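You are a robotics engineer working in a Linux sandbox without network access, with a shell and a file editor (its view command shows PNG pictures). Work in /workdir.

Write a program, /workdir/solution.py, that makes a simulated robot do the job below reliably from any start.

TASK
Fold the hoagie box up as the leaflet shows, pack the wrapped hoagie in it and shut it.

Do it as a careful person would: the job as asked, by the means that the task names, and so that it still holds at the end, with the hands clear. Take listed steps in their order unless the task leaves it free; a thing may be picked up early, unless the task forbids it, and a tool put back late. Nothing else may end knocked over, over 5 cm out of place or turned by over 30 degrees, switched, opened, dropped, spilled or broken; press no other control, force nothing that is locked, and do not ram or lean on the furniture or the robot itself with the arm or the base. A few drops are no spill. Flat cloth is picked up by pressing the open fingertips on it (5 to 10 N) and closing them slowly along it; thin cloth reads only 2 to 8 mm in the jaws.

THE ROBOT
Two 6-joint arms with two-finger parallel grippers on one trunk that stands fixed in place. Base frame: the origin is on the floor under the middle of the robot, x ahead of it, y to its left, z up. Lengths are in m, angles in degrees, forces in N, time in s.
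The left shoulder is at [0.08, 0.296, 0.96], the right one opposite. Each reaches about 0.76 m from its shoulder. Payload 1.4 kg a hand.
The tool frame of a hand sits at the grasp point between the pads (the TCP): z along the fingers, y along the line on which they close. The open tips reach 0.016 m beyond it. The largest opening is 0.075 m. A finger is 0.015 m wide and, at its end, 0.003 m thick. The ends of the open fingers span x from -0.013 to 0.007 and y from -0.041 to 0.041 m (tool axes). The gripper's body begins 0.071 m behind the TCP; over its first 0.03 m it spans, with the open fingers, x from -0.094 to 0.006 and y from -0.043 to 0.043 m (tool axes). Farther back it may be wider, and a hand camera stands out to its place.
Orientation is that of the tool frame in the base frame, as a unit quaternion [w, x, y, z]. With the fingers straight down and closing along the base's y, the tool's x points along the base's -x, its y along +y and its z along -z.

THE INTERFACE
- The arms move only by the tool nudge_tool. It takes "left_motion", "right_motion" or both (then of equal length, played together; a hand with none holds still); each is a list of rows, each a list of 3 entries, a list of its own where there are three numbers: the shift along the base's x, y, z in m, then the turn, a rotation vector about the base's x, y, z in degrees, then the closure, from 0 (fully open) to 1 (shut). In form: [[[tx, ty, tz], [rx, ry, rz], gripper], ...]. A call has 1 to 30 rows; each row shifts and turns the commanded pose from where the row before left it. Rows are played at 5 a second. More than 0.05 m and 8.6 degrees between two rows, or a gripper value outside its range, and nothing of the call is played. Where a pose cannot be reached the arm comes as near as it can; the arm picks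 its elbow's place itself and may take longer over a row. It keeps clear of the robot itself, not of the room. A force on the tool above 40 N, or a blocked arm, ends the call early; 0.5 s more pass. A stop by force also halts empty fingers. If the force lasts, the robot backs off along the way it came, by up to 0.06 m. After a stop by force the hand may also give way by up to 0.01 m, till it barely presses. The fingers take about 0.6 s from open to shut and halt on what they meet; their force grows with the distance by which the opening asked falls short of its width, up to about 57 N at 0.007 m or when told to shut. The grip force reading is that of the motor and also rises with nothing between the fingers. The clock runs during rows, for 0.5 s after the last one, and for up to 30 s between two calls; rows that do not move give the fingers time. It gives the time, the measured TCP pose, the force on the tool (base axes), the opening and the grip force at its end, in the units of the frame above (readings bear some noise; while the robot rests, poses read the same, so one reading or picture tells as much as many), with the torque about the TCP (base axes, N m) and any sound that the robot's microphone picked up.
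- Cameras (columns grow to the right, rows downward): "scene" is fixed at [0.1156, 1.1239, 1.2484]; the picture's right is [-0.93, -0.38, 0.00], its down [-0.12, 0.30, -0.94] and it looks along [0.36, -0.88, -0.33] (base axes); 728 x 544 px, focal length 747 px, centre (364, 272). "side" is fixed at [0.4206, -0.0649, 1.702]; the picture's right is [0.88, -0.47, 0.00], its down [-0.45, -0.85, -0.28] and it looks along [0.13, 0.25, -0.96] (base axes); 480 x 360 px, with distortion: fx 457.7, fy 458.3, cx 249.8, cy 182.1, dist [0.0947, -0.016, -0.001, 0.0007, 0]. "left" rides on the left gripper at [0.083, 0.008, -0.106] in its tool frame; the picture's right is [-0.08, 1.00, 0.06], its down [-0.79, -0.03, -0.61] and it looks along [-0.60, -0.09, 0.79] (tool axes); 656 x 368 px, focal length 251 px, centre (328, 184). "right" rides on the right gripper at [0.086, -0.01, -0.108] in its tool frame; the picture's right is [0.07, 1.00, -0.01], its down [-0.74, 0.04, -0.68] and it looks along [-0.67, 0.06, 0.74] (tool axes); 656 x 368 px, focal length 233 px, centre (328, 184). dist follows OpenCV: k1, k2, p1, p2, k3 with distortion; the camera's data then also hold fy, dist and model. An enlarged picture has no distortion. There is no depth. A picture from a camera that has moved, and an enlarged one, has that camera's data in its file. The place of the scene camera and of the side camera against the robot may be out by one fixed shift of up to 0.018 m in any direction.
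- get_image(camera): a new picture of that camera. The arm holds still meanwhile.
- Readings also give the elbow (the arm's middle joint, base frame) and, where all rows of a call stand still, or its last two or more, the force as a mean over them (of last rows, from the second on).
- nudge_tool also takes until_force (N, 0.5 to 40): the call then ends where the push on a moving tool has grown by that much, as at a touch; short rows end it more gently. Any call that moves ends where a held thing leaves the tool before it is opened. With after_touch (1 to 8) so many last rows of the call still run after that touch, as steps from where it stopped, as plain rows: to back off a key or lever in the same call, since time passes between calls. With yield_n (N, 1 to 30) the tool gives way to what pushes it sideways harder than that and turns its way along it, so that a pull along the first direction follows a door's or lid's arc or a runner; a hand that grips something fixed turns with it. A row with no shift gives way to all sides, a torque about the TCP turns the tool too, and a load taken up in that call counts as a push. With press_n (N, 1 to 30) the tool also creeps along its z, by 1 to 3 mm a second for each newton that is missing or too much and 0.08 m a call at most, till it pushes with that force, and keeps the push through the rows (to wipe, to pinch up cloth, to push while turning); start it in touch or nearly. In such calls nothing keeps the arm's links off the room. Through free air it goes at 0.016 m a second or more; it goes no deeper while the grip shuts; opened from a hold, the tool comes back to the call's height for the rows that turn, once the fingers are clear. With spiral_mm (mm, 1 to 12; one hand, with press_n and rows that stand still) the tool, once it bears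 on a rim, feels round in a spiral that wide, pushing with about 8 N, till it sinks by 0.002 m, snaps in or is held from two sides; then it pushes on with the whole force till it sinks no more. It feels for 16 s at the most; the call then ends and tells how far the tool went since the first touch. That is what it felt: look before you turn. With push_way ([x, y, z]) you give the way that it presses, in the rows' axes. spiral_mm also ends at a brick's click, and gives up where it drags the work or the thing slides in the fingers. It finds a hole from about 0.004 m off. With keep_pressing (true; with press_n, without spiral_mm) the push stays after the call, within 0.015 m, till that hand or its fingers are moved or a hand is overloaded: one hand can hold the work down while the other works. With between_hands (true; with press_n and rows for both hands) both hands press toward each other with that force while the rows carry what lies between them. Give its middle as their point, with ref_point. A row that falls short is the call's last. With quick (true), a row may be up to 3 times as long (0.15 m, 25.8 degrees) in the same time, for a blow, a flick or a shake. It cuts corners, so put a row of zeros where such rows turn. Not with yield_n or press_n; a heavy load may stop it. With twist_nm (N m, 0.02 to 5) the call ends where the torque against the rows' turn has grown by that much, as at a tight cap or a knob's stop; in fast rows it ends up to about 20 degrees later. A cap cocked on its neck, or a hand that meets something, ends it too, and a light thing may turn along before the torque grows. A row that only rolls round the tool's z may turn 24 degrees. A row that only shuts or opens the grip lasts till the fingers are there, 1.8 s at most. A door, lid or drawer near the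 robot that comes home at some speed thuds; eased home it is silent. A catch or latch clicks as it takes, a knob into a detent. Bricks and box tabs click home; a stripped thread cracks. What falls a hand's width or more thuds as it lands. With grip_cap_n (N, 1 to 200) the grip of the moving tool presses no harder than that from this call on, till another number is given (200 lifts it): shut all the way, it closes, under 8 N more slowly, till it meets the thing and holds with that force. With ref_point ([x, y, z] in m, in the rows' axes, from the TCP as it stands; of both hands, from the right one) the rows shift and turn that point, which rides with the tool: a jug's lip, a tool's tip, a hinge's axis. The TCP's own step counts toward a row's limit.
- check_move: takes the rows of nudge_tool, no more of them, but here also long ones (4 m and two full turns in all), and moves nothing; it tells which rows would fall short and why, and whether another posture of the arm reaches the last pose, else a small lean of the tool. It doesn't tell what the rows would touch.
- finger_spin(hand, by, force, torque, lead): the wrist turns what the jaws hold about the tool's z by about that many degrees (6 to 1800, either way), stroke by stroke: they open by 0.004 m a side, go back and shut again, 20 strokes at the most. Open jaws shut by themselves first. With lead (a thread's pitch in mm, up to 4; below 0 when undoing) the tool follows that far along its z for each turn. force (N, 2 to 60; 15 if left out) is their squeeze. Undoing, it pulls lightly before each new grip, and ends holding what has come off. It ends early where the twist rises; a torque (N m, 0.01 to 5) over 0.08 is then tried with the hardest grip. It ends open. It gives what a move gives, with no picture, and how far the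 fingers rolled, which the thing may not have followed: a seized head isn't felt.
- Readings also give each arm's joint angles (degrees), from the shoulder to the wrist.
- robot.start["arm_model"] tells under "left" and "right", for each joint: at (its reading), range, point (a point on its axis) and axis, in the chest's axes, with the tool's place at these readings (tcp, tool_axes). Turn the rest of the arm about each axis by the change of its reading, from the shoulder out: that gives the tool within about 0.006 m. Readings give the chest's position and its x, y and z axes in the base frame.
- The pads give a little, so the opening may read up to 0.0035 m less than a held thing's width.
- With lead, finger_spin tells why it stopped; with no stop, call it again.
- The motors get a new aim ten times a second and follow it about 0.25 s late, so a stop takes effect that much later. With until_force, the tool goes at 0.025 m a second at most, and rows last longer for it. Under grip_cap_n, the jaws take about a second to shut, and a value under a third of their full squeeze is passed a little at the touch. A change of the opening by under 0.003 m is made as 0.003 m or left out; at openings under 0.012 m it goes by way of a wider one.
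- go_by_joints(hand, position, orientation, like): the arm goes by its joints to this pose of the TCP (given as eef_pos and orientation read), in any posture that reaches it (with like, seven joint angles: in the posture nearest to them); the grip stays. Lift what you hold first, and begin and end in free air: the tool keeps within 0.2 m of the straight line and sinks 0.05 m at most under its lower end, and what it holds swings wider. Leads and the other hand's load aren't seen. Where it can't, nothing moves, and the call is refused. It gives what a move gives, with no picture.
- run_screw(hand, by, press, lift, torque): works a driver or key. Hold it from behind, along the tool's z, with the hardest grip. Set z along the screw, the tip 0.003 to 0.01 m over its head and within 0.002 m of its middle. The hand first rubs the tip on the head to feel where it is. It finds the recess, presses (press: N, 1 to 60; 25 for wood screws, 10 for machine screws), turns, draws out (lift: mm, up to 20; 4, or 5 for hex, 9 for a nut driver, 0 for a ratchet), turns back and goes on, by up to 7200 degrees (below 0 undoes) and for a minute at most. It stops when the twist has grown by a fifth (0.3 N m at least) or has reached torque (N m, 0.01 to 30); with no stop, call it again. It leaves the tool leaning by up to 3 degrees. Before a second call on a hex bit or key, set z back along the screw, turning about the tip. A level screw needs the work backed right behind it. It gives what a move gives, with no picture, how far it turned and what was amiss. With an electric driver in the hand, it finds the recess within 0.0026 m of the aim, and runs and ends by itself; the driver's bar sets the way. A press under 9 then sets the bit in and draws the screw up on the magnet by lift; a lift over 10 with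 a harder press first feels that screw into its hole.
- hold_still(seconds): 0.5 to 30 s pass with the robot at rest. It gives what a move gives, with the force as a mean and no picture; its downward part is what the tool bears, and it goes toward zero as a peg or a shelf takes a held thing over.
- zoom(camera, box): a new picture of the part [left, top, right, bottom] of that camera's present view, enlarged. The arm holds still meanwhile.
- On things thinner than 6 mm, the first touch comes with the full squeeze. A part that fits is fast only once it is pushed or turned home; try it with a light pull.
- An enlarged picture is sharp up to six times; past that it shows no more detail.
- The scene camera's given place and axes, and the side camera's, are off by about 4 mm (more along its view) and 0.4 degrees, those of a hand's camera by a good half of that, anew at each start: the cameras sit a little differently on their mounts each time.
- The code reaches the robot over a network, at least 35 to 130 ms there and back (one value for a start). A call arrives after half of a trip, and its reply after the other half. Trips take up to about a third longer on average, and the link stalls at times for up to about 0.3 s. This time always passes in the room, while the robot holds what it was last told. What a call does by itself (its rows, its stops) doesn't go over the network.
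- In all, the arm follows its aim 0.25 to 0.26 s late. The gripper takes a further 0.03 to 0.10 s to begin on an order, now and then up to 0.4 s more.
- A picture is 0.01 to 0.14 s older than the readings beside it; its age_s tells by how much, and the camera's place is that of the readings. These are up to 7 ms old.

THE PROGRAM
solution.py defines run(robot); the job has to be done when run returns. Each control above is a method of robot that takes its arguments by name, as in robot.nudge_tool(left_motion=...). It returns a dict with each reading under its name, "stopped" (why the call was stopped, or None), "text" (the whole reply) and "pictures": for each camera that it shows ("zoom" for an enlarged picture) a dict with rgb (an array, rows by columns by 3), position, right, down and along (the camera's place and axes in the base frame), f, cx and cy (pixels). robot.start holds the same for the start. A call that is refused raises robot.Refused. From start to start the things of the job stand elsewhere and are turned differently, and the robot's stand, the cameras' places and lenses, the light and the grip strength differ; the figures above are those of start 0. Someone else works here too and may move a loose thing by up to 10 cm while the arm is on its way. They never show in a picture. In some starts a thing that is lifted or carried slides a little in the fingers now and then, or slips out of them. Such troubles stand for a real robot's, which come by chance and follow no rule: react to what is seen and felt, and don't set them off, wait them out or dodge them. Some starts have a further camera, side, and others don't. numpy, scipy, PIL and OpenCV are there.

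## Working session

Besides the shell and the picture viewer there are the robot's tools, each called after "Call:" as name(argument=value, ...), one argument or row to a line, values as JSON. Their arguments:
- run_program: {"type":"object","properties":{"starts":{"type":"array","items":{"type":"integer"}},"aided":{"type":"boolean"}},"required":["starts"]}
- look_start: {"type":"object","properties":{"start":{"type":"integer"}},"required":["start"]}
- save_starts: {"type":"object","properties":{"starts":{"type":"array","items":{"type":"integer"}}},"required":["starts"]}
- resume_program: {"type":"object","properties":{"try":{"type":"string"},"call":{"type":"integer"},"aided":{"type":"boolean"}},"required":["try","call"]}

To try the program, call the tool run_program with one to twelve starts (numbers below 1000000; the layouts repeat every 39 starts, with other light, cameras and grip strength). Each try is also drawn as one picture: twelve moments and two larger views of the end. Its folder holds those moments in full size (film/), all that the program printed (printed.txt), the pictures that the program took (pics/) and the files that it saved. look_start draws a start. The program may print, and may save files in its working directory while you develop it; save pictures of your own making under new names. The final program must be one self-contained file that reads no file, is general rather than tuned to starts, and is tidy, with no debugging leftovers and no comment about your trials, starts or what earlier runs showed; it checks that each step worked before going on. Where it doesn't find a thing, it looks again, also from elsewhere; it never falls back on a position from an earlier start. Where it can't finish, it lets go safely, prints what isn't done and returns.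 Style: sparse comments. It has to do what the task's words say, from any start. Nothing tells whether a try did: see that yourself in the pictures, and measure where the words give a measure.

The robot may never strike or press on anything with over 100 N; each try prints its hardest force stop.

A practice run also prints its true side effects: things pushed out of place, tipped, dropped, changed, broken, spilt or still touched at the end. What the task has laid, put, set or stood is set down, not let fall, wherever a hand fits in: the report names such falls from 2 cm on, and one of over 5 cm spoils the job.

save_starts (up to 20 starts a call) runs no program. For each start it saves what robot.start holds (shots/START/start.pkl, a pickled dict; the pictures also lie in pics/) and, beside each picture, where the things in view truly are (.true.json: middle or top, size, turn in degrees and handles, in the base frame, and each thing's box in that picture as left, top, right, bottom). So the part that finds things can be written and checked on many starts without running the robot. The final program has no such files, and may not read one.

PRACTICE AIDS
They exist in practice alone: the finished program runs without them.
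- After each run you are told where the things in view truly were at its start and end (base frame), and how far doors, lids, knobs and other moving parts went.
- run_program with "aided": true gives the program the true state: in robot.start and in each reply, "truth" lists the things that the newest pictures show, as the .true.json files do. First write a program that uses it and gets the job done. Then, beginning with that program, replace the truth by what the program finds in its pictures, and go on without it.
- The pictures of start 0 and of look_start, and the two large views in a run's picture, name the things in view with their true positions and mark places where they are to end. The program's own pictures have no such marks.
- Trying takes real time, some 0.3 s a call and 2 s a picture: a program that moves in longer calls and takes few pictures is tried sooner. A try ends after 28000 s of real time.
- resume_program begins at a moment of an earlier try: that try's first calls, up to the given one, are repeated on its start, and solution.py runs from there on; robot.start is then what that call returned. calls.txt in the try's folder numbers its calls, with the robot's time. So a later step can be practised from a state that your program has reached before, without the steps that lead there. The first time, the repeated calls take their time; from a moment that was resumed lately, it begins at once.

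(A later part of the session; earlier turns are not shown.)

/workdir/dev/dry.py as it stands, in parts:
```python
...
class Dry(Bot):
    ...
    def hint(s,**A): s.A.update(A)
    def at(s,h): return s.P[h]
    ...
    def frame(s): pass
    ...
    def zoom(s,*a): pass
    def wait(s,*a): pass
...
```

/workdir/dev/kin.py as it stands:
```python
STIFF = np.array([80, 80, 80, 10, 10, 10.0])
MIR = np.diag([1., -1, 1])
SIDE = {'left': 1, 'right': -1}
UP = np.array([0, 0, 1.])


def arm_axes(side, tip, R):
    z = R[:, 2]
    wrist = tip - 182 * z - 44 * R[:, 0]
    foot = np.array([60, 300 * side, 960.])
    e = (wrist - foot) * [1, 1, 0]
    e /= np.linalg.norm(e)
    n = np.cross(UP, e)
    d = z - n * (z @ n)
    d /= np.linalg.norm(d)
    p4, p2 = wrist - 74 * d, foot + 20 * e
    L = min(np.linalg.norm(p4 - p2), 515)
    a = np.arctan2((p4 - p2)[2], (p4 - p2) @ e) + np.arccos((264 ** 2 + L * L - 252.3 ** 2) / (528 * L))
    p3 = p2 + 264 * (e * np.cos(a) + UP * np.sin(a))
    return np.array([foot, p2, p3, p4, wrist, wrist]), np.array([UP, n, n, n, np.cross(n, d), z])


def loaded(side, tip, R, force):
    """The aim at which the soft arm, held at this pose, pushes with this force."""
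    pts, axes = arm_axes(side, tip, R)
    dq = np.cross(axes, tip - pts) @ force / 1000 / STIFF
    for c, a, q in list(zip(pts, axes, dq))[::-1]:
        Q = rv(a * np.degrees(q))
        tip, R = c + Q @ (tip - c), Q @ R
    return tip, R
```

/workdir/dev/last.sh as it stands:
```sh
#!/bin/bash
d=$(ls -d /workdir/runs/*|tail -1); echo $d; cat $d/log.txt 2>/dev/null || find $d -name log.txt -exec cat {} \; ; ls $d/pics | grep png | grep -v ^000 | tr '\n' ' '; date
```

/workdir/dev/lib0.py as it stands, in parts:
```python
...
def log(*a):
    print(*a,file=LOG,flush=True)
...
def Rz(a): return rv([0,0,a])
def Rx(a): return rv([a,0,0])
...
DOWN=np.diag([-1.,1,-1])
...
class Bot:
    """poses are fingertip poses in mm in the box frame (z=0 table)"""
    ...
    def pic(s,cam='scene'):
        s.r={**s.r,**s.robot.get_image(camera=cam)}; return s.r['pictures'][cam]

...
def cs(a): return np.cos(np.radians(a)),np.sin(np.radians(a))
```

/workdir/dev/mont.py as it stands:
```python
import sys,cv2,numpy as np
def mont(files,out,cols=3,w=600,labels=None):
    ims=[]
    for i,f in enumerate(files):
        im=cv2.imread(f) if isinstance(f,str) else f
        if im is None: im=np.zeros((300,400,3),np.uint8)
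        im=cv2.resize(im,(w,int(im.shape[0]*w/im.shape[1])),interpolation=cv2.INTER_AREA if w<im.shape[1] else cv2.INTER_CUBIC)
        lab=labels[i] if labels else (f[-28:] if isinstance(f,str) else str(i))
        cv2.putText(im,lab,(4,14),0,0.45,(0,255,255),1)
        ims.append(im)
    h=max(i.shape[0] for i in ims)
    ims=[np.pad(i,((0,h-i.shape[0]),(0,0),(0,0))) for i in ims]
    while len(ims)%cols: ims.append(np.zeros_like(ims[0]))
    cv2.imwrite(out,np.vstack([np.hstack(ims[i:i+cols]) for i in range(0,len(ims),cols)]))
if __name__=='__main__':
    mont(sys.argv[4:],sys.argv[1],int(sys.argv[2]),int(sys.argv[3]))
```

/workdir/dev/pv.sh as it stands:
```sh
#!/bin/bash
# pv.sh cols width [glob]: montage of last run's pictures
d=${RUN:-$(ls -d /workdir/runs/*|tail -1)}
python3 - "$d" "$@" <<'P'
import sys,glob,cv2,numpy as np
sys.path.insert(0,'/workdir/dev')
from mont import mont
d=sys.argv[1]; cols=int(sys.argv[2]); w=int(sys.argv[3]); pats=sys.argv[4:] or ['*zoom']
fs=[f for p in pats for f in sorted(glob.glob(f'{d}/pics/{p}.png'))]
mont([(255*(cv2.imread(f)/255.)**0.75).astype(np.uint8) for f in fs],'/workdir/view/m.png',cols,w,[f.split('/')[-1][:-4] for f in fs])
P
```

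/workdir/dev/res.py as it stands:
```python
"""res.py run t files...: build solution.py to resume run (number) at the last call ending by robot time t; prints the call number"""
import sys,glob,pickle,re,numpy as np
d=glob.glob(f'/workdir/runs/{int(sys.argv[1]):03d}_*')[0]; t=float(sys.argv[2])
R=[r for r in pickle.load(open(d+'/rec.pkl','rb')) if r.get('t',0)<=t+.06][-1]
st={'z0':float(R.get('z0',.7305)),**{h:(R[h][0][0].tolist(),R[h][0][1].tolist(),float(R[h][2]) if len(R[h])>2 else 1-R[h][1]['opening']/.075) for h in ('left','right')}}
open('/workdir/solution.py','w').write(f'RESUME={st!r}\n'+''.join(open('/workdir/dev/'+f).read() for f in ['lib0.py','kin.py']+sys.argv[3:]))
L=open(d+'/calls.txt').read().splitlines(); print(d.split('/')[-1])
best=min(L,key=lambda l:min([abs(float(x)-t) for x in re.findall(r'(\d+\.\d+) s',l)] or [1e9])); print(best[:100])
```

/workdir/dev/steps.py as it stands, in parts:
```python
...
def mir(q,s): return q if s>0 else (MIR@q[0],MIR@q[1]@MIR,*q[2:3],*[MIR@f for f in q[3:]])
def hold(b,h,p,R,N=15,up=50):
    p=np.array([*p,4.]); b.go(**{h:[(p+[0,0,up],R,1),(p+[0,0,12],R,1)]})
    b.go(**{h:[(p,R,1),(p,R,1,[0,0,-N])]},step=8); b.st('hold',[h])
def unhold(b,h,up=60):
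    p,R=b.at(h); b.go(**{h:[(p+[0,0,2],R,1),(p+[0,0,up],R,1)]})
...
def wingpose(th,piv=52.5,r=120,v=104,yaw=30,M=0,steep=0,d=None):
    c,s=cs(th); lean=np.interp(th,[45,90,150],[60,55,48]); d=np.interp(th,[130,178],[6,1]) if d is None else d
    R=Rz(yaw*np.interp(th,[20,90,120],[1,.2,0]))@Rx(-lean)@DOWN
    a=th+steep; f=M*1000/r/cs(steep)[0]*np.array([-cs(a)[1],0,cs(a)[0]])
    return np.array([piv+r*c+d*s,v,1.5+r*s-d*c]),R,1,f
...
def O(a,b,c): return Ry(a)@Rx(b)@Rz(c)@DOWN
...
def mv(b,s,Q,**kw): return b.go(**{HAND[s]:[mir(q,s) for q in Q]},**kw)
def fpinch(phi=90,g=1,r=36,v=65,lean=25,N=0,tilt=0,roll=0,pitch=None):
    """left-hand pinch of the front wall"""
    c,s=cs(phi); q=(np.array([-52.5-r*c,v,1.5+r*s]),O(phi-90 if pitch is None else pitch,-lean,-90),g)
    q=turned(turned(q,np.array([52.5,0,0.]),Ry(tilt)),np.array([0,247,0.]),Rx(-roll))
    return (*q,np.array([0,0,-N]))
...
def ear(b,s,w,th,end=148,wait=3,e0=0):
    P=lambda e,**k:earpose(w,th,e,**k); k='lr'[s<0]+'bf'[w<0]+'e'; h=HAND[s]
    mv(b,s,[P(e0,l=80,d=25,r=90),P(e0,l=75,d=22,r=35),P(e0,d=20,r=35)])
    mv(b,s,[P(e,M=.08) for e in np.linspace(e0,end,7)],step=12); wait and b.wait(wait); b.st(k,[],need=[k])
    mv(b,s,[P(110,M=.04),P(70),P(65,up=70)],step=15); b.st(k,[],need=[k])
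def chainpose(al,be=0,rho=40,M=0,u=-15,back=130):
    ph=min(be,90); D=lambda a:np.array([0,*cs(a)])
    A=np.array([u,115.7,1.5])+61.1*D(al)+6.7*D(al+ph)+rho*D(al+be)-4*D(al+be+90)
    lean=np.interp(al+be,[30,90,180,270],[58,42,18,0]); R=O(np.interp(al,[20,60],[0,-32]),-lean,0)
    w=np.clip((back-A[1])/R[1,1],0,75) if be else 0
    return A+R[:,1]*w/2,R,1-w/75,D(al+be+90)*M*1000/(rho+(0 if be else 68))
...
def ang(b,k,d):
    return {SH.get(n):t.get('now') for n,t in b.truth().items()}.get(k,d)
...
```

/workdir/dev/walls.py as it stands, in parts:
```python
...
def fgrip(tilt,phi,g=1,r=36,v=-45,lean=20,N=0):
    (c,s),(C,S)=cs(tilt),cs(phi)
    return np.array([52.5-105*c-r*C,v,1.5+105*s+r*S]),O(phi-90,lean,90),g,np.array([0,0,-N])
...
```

Call:
resume_program(
  try="041_start10",
  call=66,
  aided=true,
)

```text
start 10: the program ran to its end; ended at 207 s after 37 calls; force stops 0; side effects: hoagie box left front ear is still touched; hoagie box right dust is still touched; picture: runs/042_start10/film.png
truly, at the start (base frame, m): hoagie box middle [0.439, 0.093, 0.732], turned -92.0 degrees; wrapped hoagie middle [0.616, -0.139, 0.753], turned -10.0 degrees; hoagie box inside top [0.443, 0.093, 0.733], turned -92.0 degrees; hoagie box right front ear middle [0.353, -0.04, 0.732], turned to -0.0 degrees (shut 90.0, open 0.0); hoagie box right inner wall middle [0.432, -0.12, 0.732], turned to 0.0 degrees (shut 90.0, open 0.0); hoagie box right wall top middle [0.433, -0.087, 0.732], turned to 0.0 degrees (shut 90.0, open 0.0); hoagie box right outer wall middle [0.435, -0.053, 0.732], turned to 0.0 degrees (shut 90.0, open 0.0); hoagie box left front ear middle [0.362, 0.231, 0.732], turned to -0.0 degrees (shut 90.0, open 0.0); hoagie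 box front wall middle [0.357, 0.096, 0.732], turned to -0.0 degrees (shut 90.0, open 0.0); hoagie box left outer wall middle [0.444, 0.24, 0.732], turned to -0.0 degrees (shut 90.0, open 0.0); hoagie box right back ear middle [0.516, -0.045, 0.732], turned to 0.0 degrees (shut 90.0, open 0.0); hoagie box left wall top middle [0.445, 0.273, 0.732], turned to 0.0 degrees (shut 90.0, open 0.0); hoagie box left inner wall middle [0.446, 0.307, 0.732], turned to 0.0 degrees (shut 90.0, open 0.0); hoagie box left back ear middle [0.525, 0.226, 0.732], turned to 0.0 degrees (shut 90.0, open 0.0); hoagie box back wall middle [0.522, 0.09, 0.732], turned to -0.0 degrees (shut 90.0, open 0.0); hoagie box right lid wing middle [0.6, -0.039, 0.732], turned to 0.0 degrees (shut 90.0, open 0.0)
truly, at the end (base frame, m): hoagie box middle [0.377, 0.01, 0.741], turned -87.0 degrees; wrapped hoagie middle [0.621, -0.144, 0.753], turned -6.0 degrees; hoagie box inside top [0.381, 0.01, 0.742], turned -87.0 degrees; hoagie box left front ear middle [0.336, 0.118, 0.782], turned to 90.1 degrees (shut 90.0, open 0.0); hoagie box right lid wing middle [0.447, -0.12, 0.843], turned to -7.9 degrees (shut 90.0, open 0.0); hoagie box left outer wall middle [0.369, 0.156, 0.75], turned to -1.3 degrees (shut 90.0, open 0.0); hoagie box left back ear middle [0.405, 0.124, 0.78], turned to 83.4 degrees (shut 90.0, open 0.0); hoagie box left wall top middle [0.368, 0.19, 0.751], turned to 0.4 degrees (shut 90.0, open 0.0); hoagie box right back ear middle [0.442, -0.124, 0.76], turned to -1.8 degrees (shut 90.0, open 0.0); hoagie box left inner wall middle [0.366, 0.223, 0.753], turned to 0.4 degrees (shut 90.0, open 0.0); hoagie box front wall middle [0.319, 0.005, 0.771], turned to 77.8 degrees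 (shut 90.0, open 0.0); hoagie box left lid wing middle [0.42, 0.129, 0.859], turned to 29.3 degrees (shut 90.0, open 0.0); hoagie box right outer wall middle [0.385, -0.136, 0.733], turned to 2.8 degrees (shut 90.0, open 0.0); hoagie box lid middle [0.438, 0.006, 0.851], turned to 10.4 degrees (shut 90.0, open 0.0); hoagie box back wall middle [0.434, 0.011, 0.771], turned to 82.0 degrees (shut 90.0, open 0.0); hoagie box right wall top middle [0.387, -0.17, 0.732], turned to 1.2 degrees (shut 90.0, open 0.0)
truly, parts that move: hoagie box right front ear turns from 90 (shut) to 0 (open) degrees: -0 at the start, -65.8 to -0 on the way, -35.6 at the end; hoagie box right inner wall turns from 90 (shut) to 0 (open) degrees: 0 at the start, -0.1 to 0.1 on the way, 0.1 at the end; hoagie box right wall top turns from 90 (shut) to 0 (open) degrees: 0 at the start, -0.2 to 1.7 on the way, 1.2 at the end; hoagie box right outer wall turns from 90 (shut) to 0 (open) degrees: 0 at the start, 0 to 2.9 on the way, 2.8 at the end; hoagie box left front ear turns from 90 (shut) to 0 (open) degrees: -0 at the start, -65.8 to 147.1 on the way, 90.1 at the end; hoagie box front wall turns from 90 (shut) to 0 (open) degrees: -0 at the start, -0 to 157.2 on the way, 77.8 at the end; hoagie box left outer wall turns from 90 (shut) to 0 (open) degrees: -0 at the start, -1.3 to 0.8 on the way, -1.3 at the end; hoagie box right back ear turns from 90 (shut) to 0 (open) degrees: 0 at the start, -1.9 to 0 on the way, -1.8 at the end
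```

```bash
cd /workdir && dev/last.sh | sed 's/ rfe=-35.[0-9]//; s/ lw=29.[0-9]//' && dev/pv.sh 2 450
```

```text
/workdir/runs/042_start10
lfe t145.0 | F=91.0 B=61.8 lfe=146.9 | box[0 0 1] y-86 t0
lfe t147.4 | F=91.0 B=61.8 lfe=83.9 | box[0 0 1] y-86 t0
lbe t158.8 | F=91.1 B=56.0 lfe=83.9 lbe=146.2 | box[-0 -1 1] y-86 t0
lbe t161.3 | F=91.1 B=56.0 lfe=83.9 lbe=83.6 | box[-0 -1 1] y-86 t0
lifted t164.2 | F=77.4 B=56.2 lfe=83.9 lbe=83.6 ro=2.0 | box[-3 -4 19] y-83 t12
pinch t166.3 L[-10 217 56] d[-0 0 1] f[0 1 -0] | F=76.9 B=56.2 lfe=83.8 lbe=83.6 ro=2.0 | box[-1 -13 16] y-84 t13
0.0
down t169.1 L[-11 203 63] d[1 1 1] f[1 1 -1] | F=84.4 B=56.4 lfe=83.8 lbe=83.6 | box[-2 -4 1] y-83 t0
90 t175.2 L[-9 104 113] d[1 1 -1] f[0 1 -0] | F=84.4 B=56.4 lfe=83.8 lbe=83.6 | box[0 0 1] y-83 t0
off t178.1 | F=84.4 B=56.4 lfe=83.8 lbe=83.6 | box[0 0 1] y-83 t0
90 t182.6 | F=84.4 B=56.4 lfe=83.8 lbe=83.5 | box[0 0 1] y-83 t0
roll t185.3 L[-25 110 46] d[0 1 -2] f[-0 2 0] | F=84.4 B=56.4 lfe=83.8 lbe=83.5 | box[0 0 1] y-83 t0
F free t189.0 | F=89.1 B=56.7 lfe=83.8 lbe=83.5 | box[-3 0 1] y-81 t0
pushed t198.3 | F=89.1 B=64.2 lfe=83.8 lbe=83.5 rw=1.5 | box[-21 9 1] y-91 t0
0.0022
B up t201.2 L[-17 110 46] d[-0 1 -2] f[0 0 -0] R[41 -129 116] d[-8 -10 -35] f[4 0 6] | F=84.9 B=82.6 Lid=10.0 lfe=83.7 lbe=83.5 rbe=-1.9 ro=2.9 rt=1.6 rw=-5.2 | box[-13 10 10] y-85 t4
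100 t202.2 L[-25 113 38] d[-1 1 0] f[1 -1 -1] | F=84.9 B=82.6 Lid=10.0 lfe=83.7 lbe=83.5 rbe=-1.9 ro=2.8 rt=1.6 rw=-5.2 | box[0 0 10] y-85 t4
120 t203.4 L[-24 120 29] d[-4 2 -3] f[1 -0 1] | F=83.3 B=82.6 Lid=10.0 lfe=83.7 lbe=83.5 rbe=-1.9 ro=2.8 rt=1.6 rw=-5.0 | box[-1 0 9] y-84 t4
140 t204.7 L[-23 123 22] d[-5 5 -4] f[-1 -0 1] | F=81.7 Lid=10.0 lfe=83.6 lbe=83.5 rbe=-1.8 ro=2.8 rt=1.6 rw=-4.5 | box[-2 -1 9] y-84 t4
160 t205.6 L[-19 126 22] d[-8 9 -7] f[1 -1 0] | F=81.1 B=82.5 Lid=9.9 lfe=69.6 lbe=83.5 rbe=-1.8 ro=2.9 rt=1.6 rw=-5.6 | box[-1 0 9] y-85 t4
180 t206.8 L[-17 112 23] d[2 -1 -0] f[0 0 0] | F=77.8 B=82.0 Lid=10.4 lfe=90.1 lbe=83.4 rbe=-1.8 ro=2.8 rw=-7.9 | box[0 4 10] y-87 t4
0.0022
092_side.png 134_scene.png 135_zoom.png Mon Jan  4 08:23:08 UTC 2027
```

```bash
cd /workdir
cat > dev/e20.py <<'E'
def run(robot):
    b=Bot(robot); b.pic('side'); b.frame(); go(b)
def go(b):
    s=1; R=O(-27,-12,0); R0=O(-27,0,0)
    b.go(right=[fgrip(0,93,N=10)]); b.st('F',[])
    A=lambda v,z,w,f:(np.array([-10,v,z])+R[:,1]*w/2,R,1-w/75,np.array(f,float))
    mv(b,s,[A(75,75,55,[0,0,0]),A(100,72,25,[0,0,0])],step=8); b.st('slid',['left'])
    for N in (6,12,20): mv(b,s,[A(100,64,25,[0,-1,-N])],step=8); b.st(f'press{N}',['left'])
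    b.wait(4); b.zoom([0,110,60],50); b.pic('right')
    mv(b,s,[A(100,72,25,[0,0,0]),A(72,72,55,[0,0,0])],step=8); b.st('back',['left'])
    for e in (100,125,150): q=chainpose(90,e,M=.15*(e<130),back=np.interp(e,[110,150],[127,120]),rho=32); mv(b,s,[q],step=12); b.st(str(e),['left'])
    p=np.array([-8,112,34.])
    mv(b,s,[(p,R0,1)],step=12,grip_cap_n=12); b.wait(1); b.st('180',['left']); log(b.r['left_opening'])
    for N in (8,16): mv(b,s,[(p,R0,1,np.array([0,0,-N]))],step=8); b.st(f'drag{N}',['left']); log(b.r['left_opening'])
    mv(b,s,[(p-[0,0,10],R0,1,np.array([0,0,-20]))],step=8,grip_cap_n=200); b.wait(1); b.st('full',['left']); log(b.r['left_opening']); b.pic('right')
E
python3 dev/res.py 40 145.7 steps.py walls.py e20.py
```

```text
040_start10
68 145.7 s nudge_tool
```

Call:
resume_program(
  try="040_start10",
  call=68,
  aided=true,
)

```text
start 10: the program ran to its end; ended at 177 s after 21 calls; force stops 1, the hardest at 40 N; side effects: hoagie box front is still touched; hoagie box left side is still touched; hoagie box left inner is still touched; picture: runs/043_start10/film.png
truly, at the start (base frame, m): hoagie box middle [0.439, 0.093, 0.732], turned -92.0 degrees; wrapped hoagie middle [0.616, -0.139, 0.753], turned -10.0 degrees; hoagie box inside top [0.443, 0.093, 0.733], turned -92.0 degrees; hoagie box right front ear middle [0.353, -0.04, 0.732], turned to -0.0 degrees (shut 90.0, open 0.0); hoagie box right inner wall middle [0.432, -0.12, 0.732], turned to 0.0 degrees (shut 90.0, open 0.0); hoagie box right wall top middle [0.433, -0.087, 0.732], turned to 0.0 degrees (shut 90.0, open 0.0); hoagie box right outer wall middle [0.435, -0.053, 0.732], turned to 0.0 degrees (shut 90.0, open 0.0); hoagie box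 left front ear middle [0.362, 0.231, 0.732], turned to -0.0 degrees (shut 90.0, open 0.0); hoagie box front wall middle [0.357, 0.096, 0.732], turned to -0.0 degrees (shut 90.0, open 0.0); hoagie box left outer wall middle [0.444, 0.24, 0.732], turned to -0.0 degrees (shut 90.0, open 0.0); hoagie box right back ear middle [0.516, -0.045, 0.732], turned to 0.0 degrees (shut 90.0, open 0.0); hoagie box left wall top middle [0.445, 0.273, 0.732], turned to 0.0 degrees (shut 90.0, open 0.0); hoagie box left inner wall middle [0.446, 0.307, 0.732], turned to 0.0 degrees (shut 90.0, open 0.0); hoagie box left back ear middle [0.525, 0.226, 0.732], turned to 0.0 degrees (shut 90.0, open 0.0); hoagie box back wall middle [0.522, 0.09, 0.732], turned to -0.0 degrees (shut 90.0, open 0.0); hoagie box right lid wing middle [0.6, -0.039, 0.732], turned to 0.0 degrees (shut 90.0, open 0.0)
truly, at the end (base frame, m): hoagie box middle [0.419, 0.09, 0.732], turned -84.0 degrees; wrapped hoagie middle [0.616, -0.139, 0.753], turned -10.0 degrees; hoagie box inside top [0.423, 0.091, 0.733], turned -84.0 degrees; hoagie box left inner wall middle [0.408, 0.199, 0.766], turned to 120.2 degrees (shut 90.0, open 0.0); hoagie box left wall top middle [0.408, 0.202, 0.794], turned to 59.3 degrees (shut 90.0, open 0.0); hoagie box left outer wall middle [0.408, 0.205, 0.762], turned to 90.4 degrees (shut 90.0, open 0.0); hoagie box left front ear middle [0.379, 0.199, 0.76], turned to 89.9 degrees (shut 90.0, open 0.0); hoagie box left back ear middle [0.442, 0.205, 0.764], turned to 90.0 degrees (shut 90.0, open 0.0); hoagie box front wall middle [0.368, 0.085, 0.762], turned to 90.9 degrees (shut 90.0, open 0.0); hoagie box right front ear middle [0.382, -0.05, 0.761], turned to 1.3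 degrees (shut 90.0, open 0.0); hoagie box left lid wing middle [0.477, 0.223, 0.842], turned to -3.2 degrees (shut 90.0, open 0.0); hoagie box right outer wall middle [0.434, -0.056, 0.732], turned to 0.6 degrees (shut 90.0, open 0.0); hoagie box back wall middle [0.476, 0.096, 0.762], turned to 81.5 degrees (shut 90.0, open 0.0); hoagie box right back ear middle [0.49, -0.039, 0.76], turned to -1.0 degrees (shut 90.0, open 0.0); hoagie box lid middle [0.489, 0.097, 0.842], turned to -0.6 degrees (shut 90.0, open 0.0); hoagie box right wall top middle [0.437, -0.089, 0.732], turned to 0.2 degrees (shut 90.0, open 0.0)
truly, parts that move: hoagie box right front ear turns from 90 (shut) to 0 (open) degrees: -0 at the start, -0 to 1.4 on the way, 1.3 at the end; hoagie box right inner wall turns from 90 (shut) to 0 (open) degrees: 0 at the start, 0 to 0 on the way, 0 at the end; hoagie box right wall top turns from 90 (shut) to 0 (open) degrees: 0 at the start, 0 to 0.2 on the way, 0.2 at the end; hoagie box right outer wall turns from 90 (shut) to 0 (open) degrees: 0 at the start, 0 to 2.2 on the way, 0.6 at the end; hoagie box left front ear turns from 90 (shut) to 0 (open) degrees: -0 at the start, -0 to 169.2 on the way, 89.9 at the end; hoagie box front wall turns from 90 (shut) to 0 (open) degrees: -0 at the start, -0 to 91.1 on the way, 90.9 at the end; hoagie box left outer wall turns from 90 (shut) to 0 (open) degrees: -0 at the start, -0 to 91.1 on the way, 90.4 at the end; hoagie box right back ear turns from 90 (shut) to 0 (open) degrees: 0 at the start, -1 to 0 on the way, -1 at the end
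```

```bash
cd /workdir && dev/last.sh | sed 's/ Lid=-0.[0-9]//; s/ lw=-3.[0-9]//' && dev/pv.sh 3 420 '*zoom' '*right'
```

```text
/workdir/runs/043_start10
F t146.7 | F=90.5 B=77.3 lfe=97.1 lbe=88.5 lo=86.8 lt=71.3 li=41.0 | box[0 0 1] y-85 t0
slid t148.5 L[-6 110 69] d[-3 2 1] f[0 -0 1] | F=90.5 B=77.3 lfe=97.1 lbe=87.5 lo=83.3 lt=67.3 li=33.0 | box[0 0 1] y-85 t0
press6 t150.2 L[-7 110 65] d[-24 7 -19] f[-1 0 9] | F=90.5 B=77.4 lfe=97.1 lbe=90.6 lo=83.6 lt=67.1 li=42.7 | box[0 0 1] y-85 t0
press12 t151.6 L[-9 108 60] d[-48 20 -29] f[0 -0 11] | F=90.5 B=77.9 lfe=97.1 lbe=97.0 lo=87.9 lt=54.8 li=66.7 | box[0 0 1] y-85 t0
press20 t153.4 L[-37 115 34] d[-53 28 -18] f[3 -4 4] | F=90.9 B=78.4 lfe=91.3 lbe=89.2 lo=89.2 lt=62.1 li=104.1 | box[-2 1 1] y-84 t0
back t162.2 L[-8 105 64] d[1 -6 3] f[-1 1 1] | F=91.1 B=78.9 lfe=91.1 lbe=85.7 lo=74.7 lt=42.3 li=70.2 | box[-3 2 1] y-83 t0
100 t163.6 L[-6 102 54] d[-26 13 -16] f[2 -2 3] | F=91.1 B=80.3 lfe=91.1 lbe=104.3 lo=85.1 lt=32.2 li=84.1 | box[-3 2 1] y-83 t0
125 t164.8 L[-6 99 51] d[-27 25 -24] f[-3 -3 9] | F=91.0 B=82.4 lfe=96.7 lbe=115.4 lo=90.6 lt=25.5 li=92.2 | box[-3 2 1] y-83 t0
150 t166.5 L[1 97 51] d[-16 8 -16] f[-4 3 11] | F=90.8 B=81.4 lfe=115.4 lbe=103.5 lo=91.1 li=122.8 | box[1 1 1] y-84 t0
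   STOP stopped in row 1 (left hand): the held thing left the tool; the commanded pose is now the measured one
180 t170.4 L[2 109 36] d[0 -0 0] f[1 1 -1] | F=90.9 B=81.5 lfe=90.2 lbe=90.0 lo=90.5 lt=53.3 li=122.6 | box[2 -0 1] y-84 t0
0.012
drag8 t172.3 L[-1 111 34] d[-37 12 -19] f[1 -0 3] | F=90.9 B=81.5 lfe=90.0 lbe=90.0 lo=90.4 lt=58.5 li=120.7 | box[2 -0 1] y-84 t0
0.0101
drag16 t173.9 L[-3 111 32] d[-66 23 -32] f[1 0 12] | F=90.9 B=81.5 lfe=90.0 lbe=90.0 lo=90.4 lt=60.2 li=119.4 | box[1 -0 1] y-84 t0
0.0099
full t176.8 L[-5 112 28] d[-79 28 -44] f[-1 3 23] | F=90.9 B=81.5 lfe=89.9 lbe=90.0 lo=90.4 lt=59.3 li=120.2 | box[1 -0 1] y-84 t0
0.0087
096_side.png 104_scene.png 105_zoom.png 106_right.png 118_right.png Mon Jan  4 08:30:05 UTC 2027
```

View /workdir/view/m.png

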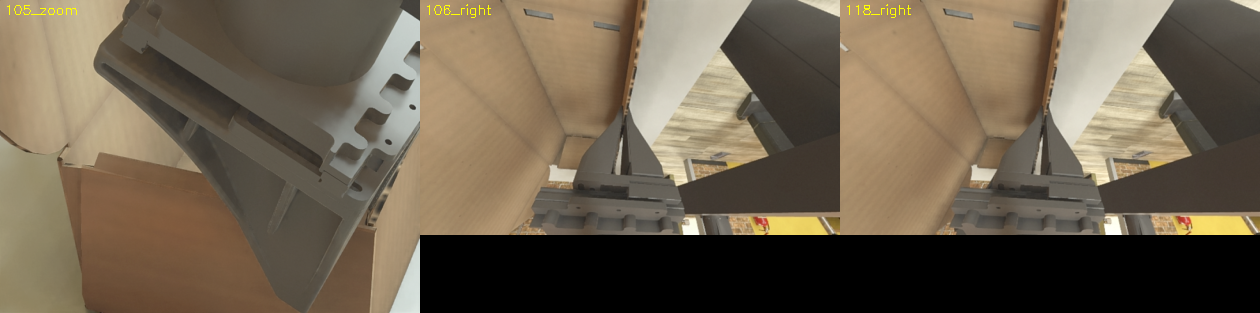

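```bash
cd /workdir
cat >> dev/steps.py <<'E'
def hardpose(t,M=0,r=48,v=80):
    c,s=cs(t); d=np.interp(t,[110,170],[7,2])
    R=Rz(np.interp(t,[70,110],[-10,5]))@Rx(-np.interp(t,[90,150],[55,35]))@DOWN
    return np.array([52.5+r*c+d*s,v,1.5+r*s-d*c]),R,1,M*1000/r*np.array([-s,0,c])
def chainup(b,s,F=85):
    P=chainpinch; h=HAND[s]; o=HAND[-s]; R=P(0,32)[1]
    b.go(**{h:[mir(q,s) for q in (([-20,270,90],R,.3),([-20,280,36],R,.3))],o:[mir(fpinch(F,tilt=5,roll=5),-s)]}); b.st('lifted',[])
    mv(b,s,[([-20,228,36],R,.3),([-20,218,52],R,.3)],step=15); mv(b,s,[([-20,218,52],R,1)]); b.st('pinch',[h]); log(b.r[h+'_opening'])
    assert b.r[h+'_opening']>.001 or not b.r['t']
    b.go(**{h:[mir(P(30,M=.15,u=-20),s)],o:[mir(fpinch(F,N=3),-s)]},step=8); mv(b,-s,[fpinch(F,N=10)],step=10); b.st('down',[h]); b.frame()
    mv(b,s,[P(a,M=.15,u=-20) for a in (50,68)],step=15); b.wait(2); b.st('68',[h])
    mv(b,s,[P(45,u=-20),P(45,g=.4,u=-20)]); mv(b,s,[P(45,g=.4,back=45,u=-20)]); b.st('off',[]); b.frame(); b.hint(**{'lr'[s<0]+'o':33})
E
cat > dev/e21.py <<'E'
def run(robot):
    b=Bot(robot); b.pic('side'); b.frame(); go(b)
def go(b):
    L=lambda t,**k:wingpose(t,**{'r':92,'v':98,'yaw':22,**k}); S=82; s=1; H=hardpose
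    b.wait(6); b.hint(B=S,lw=30)
    b.go(left=[L(t,M=.3*max(t-S,0)/(135-S)) for t in np.linspace(135,S-12,6)]+[H(60)],step=20); b.st('off',[],need='B')
    p,R=b.at('right'); R1=O(-10,30,-15); b.go(right=[(p+[0,0,2],R,1),(p+[-20,-30,40],R,1),([-60,-170,60],O(-25,30,30),1)]); hold(b,'right',(0,-180),R1,24,up=40)
    b.go(left=[H(t,M=.3*(t-S)/55) for t in (90,105,120,135)],step=10); b.st('135',['left'],need='B'); b.frame()
    for t,M in ((142,.6),(148,.8),(152,1.0),(154,1.2),(156,1.4)):
        b.go(left=[H(t,M)],step=8); b.st(str(t),['left'],need='B')
        if ang(b,'B',160)>153: break
    b.wait(8); b.zoom([0,0,40],130); b.st('held',[],need='B')
    b.go(left=[H(145,.4)]+[H(t,M=.3*max(t-92,0)/60) for t in (130,110,90,68)],step=10); b.st('off',[],need='B'); b.hint(B=92)
    b.go(left=[H(68,r=80,v=200),([0,230,130],O(0,-40,0),1)]); unhold(b,'right'); b.st('off',[],need='B')
E
python3 dev/dry.py .415 .09 1 'go(b)' steps.py walls.py e21.py; python3 dev/res.py 33 64.3 steps.py walls.py e21.py
```

```text
1 go 6 [L body/lw 0 @1.0]
2 go 7 [R j4 -85 @2.0]
5 go 8 [L body/lw 0 @1.0] [L body/Lid 1 @4.0]
6 go 10 [L body/Lid 0 @0.7] [L body/lw 0 @0.3]
7 go 13 [L body/Lid 0 @0.3] [L body/lw 0 @0.3]
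8 go 14 [L reach -26 @1.0] [L j4 -91 @1.3]
033_start10
36 64.3 s nudge_tool
```

```bash
cd /workdir && sed -i 's/H(68,r=80,v=200),(\[0,230,130\],O(0,-40,0),1)/([80,185,60],O(-8,-55,0),1),([0,230,130],O(-8,-40,0),1)/' dev/e21.py && python3 dev/dry.py .415 .09 1 'go(b)' steps.py walls.py e21.py | grep -v body; python3 dev/res.py 33 64.3 steps.py walls.py e21.py
```

```text
2 go 7 [R j4 -85 @2.0]
033_start10
36 64.3 s nudge_tool
```

Call:
resume_program(
  try="033_start10",
  call=36,
  aided=true,
)

```text
start 10: the program ran to its end; ended at 117 s after 18 calls; force stops 0; side effects: none; picture: runs/044_start10/film.png
truly, at the start (base frame, m): hoagie box middle [0.439, 0.093, 0.732], turned -92.0 degrees; wrapped hoagie middle [0.616, -0.139, 0.753], turned -10.0 degrees; hoagie box inside top [0.443, 0.093, 0.733], turned -92.0 degrees; hoagie box right front ear middle [0.353, -0.04, 0.732], turned to -0.0 degrees (shut 90.0, open 0.0); hoagie box right inner wall middle [0.432, -0.12, 0.732], turned to 0.0 degrees (shut 90.0, open 0.0); hoagie box right wall top middle [0.433, -0.087, 0.732], turned to 0.0 degrees (shut 90.0, open 0.0); hoagie box right outer wall middle [0.435, -0.053, 0.732], turned to 0.0 degrees (shut 90.0, open 0.0); hoagie box left front ear middle [0.362, 0.231, 0.732], turned to -0.0 degrees (shut 90.0, open 0.0); hoagie box front wall middle [0.357, 0.096, 0.732], turned to -0.0 degrees (shut 90.0, open 0.0); hoagie box left outer wall middle [0.444, 0.24, 0.732], turned to -0.0 degrees (shut 90.0, open 0.0); hoagie box right back ear middle [0.516, -0.045, 0.732], turned to 0.0 degrees (shut 90.0, open 0.0); hoagie box left wall top middle [0.445, 0.273, 0.732], turned to 0.0 degrees (shut 90.0, open 0.0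); hoagie box left inner wall middle [0.446, 0.307, 0.732], turned to 0.0 degrees (shut 90.0, open 0.0); hoagie box left back ear middle [0.525, 0.226, 0.732], turned to 0.0 degrees (shut 90.0, open 0.0); hoagie box back wall middle [0.522, 0.09, 0.732], turned to -0.0 degrees (shut 90.0, open 0.0); hoagie box right lid wing middle [0.6, -0.039, 0.732], turned to 0.0 degrees (shut 90.0, open 0.0)
truly, at the end (base frame, m): hoagie box middle [0.315, 0.074, 0.732], turned -59.0 degrees; wrapped hoagie middle [0.616, -0.139, 0.753], turned -10.0 degrees; hoagie box inside top [0.318, 0.076, 0.733], turned -59.0 degrees; hoagie box right wall top middle [0.407, -0.081, 0.732], turned to -0.1 degrees (shut 90.0, open 0.0); hoagie box right inner wall middle [0.424, -0.109, 0.732], turned to 0.1 degrees (shut 90.0, open 0.0); hoagie box right outer wall middle [0.39, -0.052, 0.732], turned to 0.0 degrees (shut 90.0, open 0.0); hoagie box right back ear middle [0.434, -0.013, 0.76], turned to -1.1 degrees (shut 90.0, open 0.0); hoagie box right front ear middle [0.314, -0.084, 0.733], turned to 1.3 degrees (shut 90.0, open 0.0); hoagie box right lid wing middle [0.439, 0.001, 0.843], turned to 0.0 degrees (shut 90.0, open 0.0); hoagie box left lid wing middle [0.301, 0.21, 0.844], turned to 29.6 degrees (shut 90.0, open 0.0); hoagie box left back ear middle [0.295, 0.22, 0.76], turned to -1.1 degrees (shut 90.0, open 0.0); hoagie box left inner wall middle [0.205, 0.257, 0.732], turned to -0.0 degrees (shut 90.0, open 0.0); hoagie box left wall top middle [0.222, 0.229, 0.732], turned to 0.0 degrees (shut 90.0, open 0.0); hoagie box left outer wall middle [0.239, 0.2, 0.732], turned to 0.0 degrees (shut 90.0, open 0.0); hoagie box back wall middle [0.364, 0.103, 0.762],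 turned to 80.8 degrees (shut 90.0, open 0.0); hoagie box front wall middle [0.244, 0.032, 0.732], turned to 1.0 degrees (shut 90.0, open 0.0)
truly, parts that move: hoagie box right front ear turns from 90 (shut) to 0 (open) degrees: -0 at the start, -0 to 1.4 on the way, 1.3 at the end; hoagie box right inner wall turns from 90 (shut) to 0 (open) degrees: 0 at the start, 0 to 0.2 on the way, 0.1 at the end; hoagie box right wall top turns from 90 (shut) to 0 (open) degrees: 0 at the start, -0.1 to 0.2 on the way, -0.1 at the end; hoagie box right outer wall turns from 90 (shut) to 0 (open) degrees: 0 at the start, 0 to 0 on the way, 0 at the end; hoagie box left front ear turns from 90 (shut) to 0 (open) degrees: -0 at the start, -0 to 0.1 on the way, 0.1 at the end; hoagie box front wall turns from 90 (shut) to 0 (open) degrees: -0 at the start, -0 to 1.3 on the way, 1 at the end; hoagie box left outer wall turns from 90 (shut) to 0 (open) degrees: -0 at the start, -0 to -0 on the way, 0 at the end; hoagie box right back ear turns from 90 (shut) to 0 (open) degrees: 0 at the start, -1.2 to 0 on the way, -1.1 at the end
```

```bash
cd /workdir && dev/last.sh
```

```text
/workdir/runs/044_start10
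off t74.8 | B=80.9 Lid=1.4 lw=29.7 | box[0 0 1] y-89 t0
hold t85.4 R[-8 -184 1] d[-53 -55 -65] f[0 0 24] | B=80.9 Lid=1.4 lw=29.7 | box[0 0 1] y-89 t0
135 t88.4 L[5 86 25] d[-18 -1 -3] f[5 2 -2] | B=105.1 Lid=1.0 lw=29.6 | box[-35 -1 1] y-78 t0
142 t91.7 L[-37 99 8] d[-18 4 -0] f[3 1 0] | B=82.8 Lid=1.0 lw=29.6 | box[-62 -6 1] y-59 t0
148 t93.1 L[-38 100 7] d[-38 14 -9] f[4 0 6] | B=81.7 Lid=1.0 lw=29.6 | box[-62 -6 1] y-59 t0
152 t94.3 L[-41 102 5] d[-52 24 -15] f[5 3 13] | B=81.6 Lid=1.0 lw=29.6 | box[-62 -6 1] y-59 t0
154 t95.6 L[-41 103 4] d[-69 34 -20] f[9 -0 16] | B=81.6 Lid=1.0 lw=29.6 | box[-62 -6 1] y-59 t0
156 t96.8 L[-41 103 3] d[-83 44 -24] f[10 1 21] | B=81.8 Lid=1.0 lw=29.6 | box[-62 -6 1] y-59 t0
held t105.5 | B=81.8 Lid=1.0 lw=29.6 | box[-62 -6 1] y-59 t0
off t111.6 | B=80.9 Lid=1.0 lw=29.6 | box[-62 -6 1] y-59 t0
off t116.5 | B=80.8 lw=29.6 | box[-62 -6 1] y-59 t0
052_side.png 071_scene.png 072_zoom.png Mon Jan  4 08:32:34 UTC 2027
```

```bash
cd /workdir
cat > dev/e21.py <<'E'
def run(robot):
    b=Bot(robot); b.pic('side'); b.frame(); go(b)
def go(b):
    L=lambda t,**k:wingpose(t,**{'r':92,'v':98,'yaw':22,**k}); S=72; s=1; H=lambda t,M=0:hardpose(t,M,r=68,v=75)
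    b.hint(B=S,lw=30)
    b.go(left=[L(t,M=.3*max(t-S,0)/(135-S)) for t in np.linspace(135,S-12,6)]+[H(58)],step=20); b.st('off',['left'],need='B')
    b.go(left=[H(t,M=.3*(t-S)/65) for t in (75,90,105,120,135)],step=12); b.st('135',['left'],need='B'); b.frame()
    for t,M in ((142,.6),(148,.9),(152,1.2),(154,1.5),(156,1.8)):
        b.go(left=[H(t,M)],step=8); b.st(str(t),need='B'); B=ang(b,'B',160); assert B>130
        if B>152: break
    b.wait(8); b.zoom([0,0,40],130); b.st('held',[],need='B')
    b.go(left=[H(145,.4)]+[H(t,M=.3*max(t-92,0)/60) for t in (130,110,90,72)],step=10); b.st('off',[],need='B'); b.hint(B=92)
    b.go(left=[([85,185,65],O(-8,-55,0),1),([0,230,130],O(-8,-40,0),1)]); unhold(b,'right'); b.st('off',[],need='B')
E
python3 dev/res.py 33 64.3 steps.py walls.py e21.py
```

```text
033_start10
36 64.3 s nudge_tool
```

Call:
resume_program(
  try="033_start10",
  call=36,
  aided=true,
)

```text
start 10: the program ran to its end; ended at 99 s after 14 calls; force stops 0; side effects: none; picture: runs/045_start10/film.png
truly, at the start (base frame, m): hoagie box middle [0.439, 0.093, 0.732], turned -92.0 degrees; wrapped hoagie middle [0.616, -0.139, 0.753], turned -10.0 degrees; hoagie box inside top [0.443, 0.093, 0.733], turned -92.0 degrees; hoagie box right front ear middle [0.353, -0.04, 0.732], turned to -0.0 degrees (shut 90.0, open 0.0); hoagie box right inner wall middle [0.432, -0.12, 0.732], turned to 0.0 degrees (shut 90.0, open 0.0); hoagie box right wall top middle [0.433, -0.087, 0.732], turned to 0.0 degrees (shut 90.0, open 0.0); hoagie box right outer wall middle [0.435, -0.053, 0.732], turned to 0.0 degrees (shut 90.0, open 0.0); hoagie box left front ear middle [0.362, 0.231, 0.732], turned to -0.0 degrees (shut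 90.0, open 0.0); hoagie box front wall middle [0.357, 0.096, 0.732], turned to -0.0 degrees (shut 90.0, open 0.0); hoagie box left outer wall middle [0.444, 0.24, 0.732], turned to -0.0 degrees (shut 90.0, open 0.0); hoagie box right back ear middle [0.516, -0.045, 0.732], turned to 0.0 degrees (shut 90.0, open 0.0); hoagie box left wall top middle [0.445, 0.273, 0.732], turned to 0.0 degrees (shut 90.0, open 0.0); hoagie box left inner wall middle [0.446, 0.307, 0.732], turned to 0.0 degrees (shut 90.0, open 0.0); hoagie box left back ear middle [0.525, 0.226, 0.732], turned to 0.0 degrees (shut 90.0, open 0.0); hoagie box back wall middle [0.522, 0.09, 0.732], turned to -0.0 degrees (shut 90.0, open 0.0); hoagie box right lid wing middle [0.6, -0.039, 0.732], turned to 0.0 degrees (shut 90.0, open 0.0)
truly, at the end (base frame, m): hoagie box middle [0.41, 0.094, 0.732], turned -89.0 degrees; wrapped hoagie middle [0.616, -0.139, 0.753], turned -10.0 degrees; hoagie box inside top [0.414, 0.094, 0.733], turned -89.0 degrees; hoagie box front wall middle [0.327, 0.092, 0.732], turned to 1.3 degrees (shut 90.0, open 0.0); hoagie box back wall middle [0.459, 0.095, 0.762], turned to 95.4 degrees (shut 90.0, open 0.0); hoagie box lid middle [0.464, 0.095, 0.843], turned to -14.7 degrees (shut 90.0, open 0.0); hoagie box left lid wing middle [0.451, 0.219, 0.845], turned to 29.6 degrees (shut 90.0, open 0.0); hoagie box left inner wall middle [0.405, 0.308, 0.732], turned to -0.0 degrees (shut 90.0, open 0.0); hoagie box right front ear middle [0.331, -0.043, 0.733], turned to 1.3 degrees (shut 90.0, open 0.0); hoagie box left wall top middle [0.406, 0.274, 0.732], turned to 0.1 degrees (shut 90.0, open 0.0); hoagie box right outer wall middle [0.412, -0.052, 0.732],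 turned to 0.0 degrees (shut 90.0, open 0.0); hoagie box right lid wing middle [0.467, -0.032, 0.843], turned to 0.0 degrees (shut 90.0, open 0.0); hoagie box right back ear middle [0.478, -0.034, 0.762], turned to -44.0 degrees (shut 90.0, open 0.0); hoagie box left back ear middle [0.471, 0.226, 0.762], turned to -38.5 degrees (shut 90.0, open 0.0); hoagie box left outer wall middle [0.407, 0.241, 0.732], turned to 0.0 degrees (shut 90.0, open 0.0); hoagie box tuck flap middle [0.477, 0.095, 0.92], turned to 0.0 degrees (shut 90.0, open 0.0)
truly, parts that move: hoagie box right front ear turns from 90 (shut) to 0 (open) degrees: -0 at the start, -0 to 1.4 on the way, 1.3 at the end; hoagie box right inner wall turns from 90 (shut) to 0 (open) degrees: 0 at the start, 0 to 0 on the way, 0 at the end; hoagie box right wall top turns from 90 (shut) to 0 (open) degrees: 0 at the start, 0 to 0.2 on the way, 0.2 at the end; hoagie box right outer wall turns from 90 (shut) to 0 (open) degrees: 0 at the start, 0 to 0 on the way, 0 at the end; hoagie box left front ear turns from 90 (shut) to 0 (open) degrees: -0 at the start, -0 to 0.1 on the way, 0.1 at the end; hoagie box front wall turns from 90 (shut) to 0 (open) degrees: -0 at the start, -0 to 1.3 on the way, 1.3 at the end; hoagie box left outer wall turns from 90 (shut) to 0 (open) degrees: -0 at the start, -0 to -0 on the way, 0 at the end; hoagie box right back ear turns from 90 (shut) to 0 (open) degrees: 0 at the start, -77.4 to 0 on the way, -44 at the end
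```

```bash
cd /workdir && dev/last.sh
```

```text
/workdir/runs/045_start10
off t68.2 L[98 74 58] d[-3 1 -2] f[4 0 -1] | B=71.2 Lid=1.3 lw=29.7 | box[0 0 1] y-89 t0
135 t71.4 L[13 75 54] d[-30 4 -12] f[5 0 1] | B=135.8 Lid=1.2 lbe=-2.3 rbe=-2.3 lw=29.6 | box[0 0 1] y-89 t0
142 t73.2 L[9 75 47] d[-55 10 -23] f[5 -0 6] R[-36 -15 2] d[-50 -63 -82] f[-3 -0 16] | B=141.4 Lid=-0.9 lbe=-13.5 rbe=-13.5 lw=29.6 | box[0 0 1] y-89 t0
148 t74.7 L[4 76 42] d[-73 18 -33] f[8 -0 10] R[-36 -15 2] d[-50 -63 -82] f[-3 -0 17] | B=144.4 Lid=-5.8 lbe=-21.1 rbe=-21.1 lw=29.6 | box[0 0 1] y-89 t0
152 t76.1 L[1 76 38] d[-91 26 -41] f[9 0 16] R[-36 -15 2] d[-50 -63 -82] f[-2 -0 16] | B=147.7 Lid=-11.3 lbe=-29.4 rbe=-29.4 lw=29.6 | box[0 0 1] y-89 t0
154 t77.3 L[-0 77 34] d[-108 34 -47] f[10 -2 18] R[-36 -15 2] d[-50 -63 -82] f[-2 1 15] | B=150.5 Lid=-16.0 lbe=-40.2 rbe=-40.2 lw=29.6 | box[0 0 1] y-89 t0
156 t78.6 L[-5 77 24] d[-119 43 -45] f[13 -4 20] R[-36 -15 2] d[-50 -63 -82] f[-3 -1 16] | B=160.4 Lid=-32.1 lbe=-74.9 rbe=-74.9 lw=29.6 | box[0 0 1] y-89 t0
held t87.2 | B=160.7 Lid=-32.6 lbe=-77.3 rbe=-77.3 lw=29.6 | box[-1 0 1] y-89 t0
off t93.6 | B=95.7 Lid=-14.7 lbe=-44.0 rbe=-44.0 lw=29.6 | box[-1 0 1] y-89 t0
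off t98.5 | B=95.4 Lid=-14.7 lbe=-38.5 rbe=-44.0 lw=29.6 | box[0 0 1] y-89 t0
052_side.png 065_scene.png 066_zoom.png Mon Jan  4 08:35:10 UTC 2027
```

```bash
cd /workdir
cat > dev/e22.py <<'E'
def run(robot):
    b=Bot(robot); b.pic('side'); b.frame(); go(b)
def go(b):
    s=1; B0=86; b.hint(B=95,Lid=-15,lw=30,lbe=-40,rbe=-44)
    L=lambda t,**k:wingpose(t,**{'r':172,'v':75,'yaw':34,'d':-7,**k}); T=23
    b.go(left=[L(B0+15,v=190,r=185),L(B0+15)],right=[fgrip(T,50,.1,r=120)]); b.go(left=[L(t) for t in (B0-15,B0-28)]); b.st('tipped',[]); b.hint(B=65)
    q=fgrip(T,T); R=fgrip(0,50)[1]
    b.go(right=[(fgrip(T,T+10,r=85)[0],R,.1),(q[0],R,.1)],step=15)
    b.go(right=[(q[0],R,1)]); b.st('pinch',[]); assert b.r['right_opening']>.001 or not b.r['t']
    b.go(left=[L(B0+10,v=130,r=200),([-20,210,150],O(0,-20,45),1)]); b.hint(B=88)
    b.go(right=[fgrip(12,60,N=3),fgrip(4,72,N=3),fgrip(0,85,N=5),fgrip(0,94,N=10)],step=12); b.st('F90',[],need='F'); b.hint(F=90); b.frame()
    ear(b,s,-1,90,end=122); b.hint(lfe=80)
    mv(b,s,[([20,210,110],O(-25,-30,90),1)]); B=ang(b,'B',88); b.hint(B=B); b.frame()
    ear(b,s,1,B,end=135,e0=-38); b.hint(lbe=80); B=ang(b,'B',85); b.frame()
    W=wingpinch
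    mv(b,s,[([-10,180,130],O(-15,-35,90),1),W(B-5,25,.3,back=55),W(B-5,25,.3)]); mv(b,s,[W(B-5,25)]); log(b.r['left_opening'])
    mv(b,s,[W(85,0),W(90,-14)]); b.wait(2); b.st('wing',['left'])
    mv(b,s,[W(85,-5),W(85,-5,.3)]); mv(b,s,[W(85,-5,.3,back=60)]); b.st('wing',[]); b.hint(B=90,lw=0)
    chainup(b,s)
    q=chainpose(15); mv(b,s,[(q[0]+[0,45,10],q[1],1),q])
    mv(b,s,[chainpose(a,M=.15) for a in (35,50,65,80,90)],step=15); b.st('90',[]); assert ang(b,'lo',90)>70
    C=lambda e,**k:chainpose(90,e,M=.15,back=np.interp(e,[110,150],[128,120]),**k)
    mv(b,s,[C(e) for e in (20,45,70,90)],step=12); b.st('roll',['left'])
    b.go(right=[fgrip(0,93,N=10)])
    for e in (110,130,155): mv(b,s,[C(e)],step=12); b.st(str(e),['left'])
    q=chainpose(90,180,back=117); mv(b,s,[(*q[:2],1)],step=12); b.st('180',['left']); log(b.r['left_opening'])
    mv(b,s,[(*q[:2],.5)]); b.st('loose',[]); b.go(right=[fgrip(0,88),fgrip(0,88,.5)]); b.st('free',[]); b.zoom([0,110,50],60)
E
sed -i 's/def fpinch(phi=90,g=1,r=36,v=65,lean=25,/def fpinch(phi=90,g=1,r=36,v=45,lean=20,/' dev/steps.py
python3 dev/dry.py .41 .09 3 'go(b)' steps.py walls.py e22.py; python3 dev/res.py 45 98.5 steps.py walls.py e22.py
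```

```text
11 mv -80 [L cam/lw 2 @2.0]
12 mv -80 [L body/lw 4 @7.0]
14 mv -80 [L j6 -114 @3.0]
15 mv -80 [L j6 -114 @0.3]
18 mv -80 [L j4 -85 @1.0]
19 chainup -45 [L j4 -83 @1.0]
045_start10
50 98.5 s nudge_tool
```

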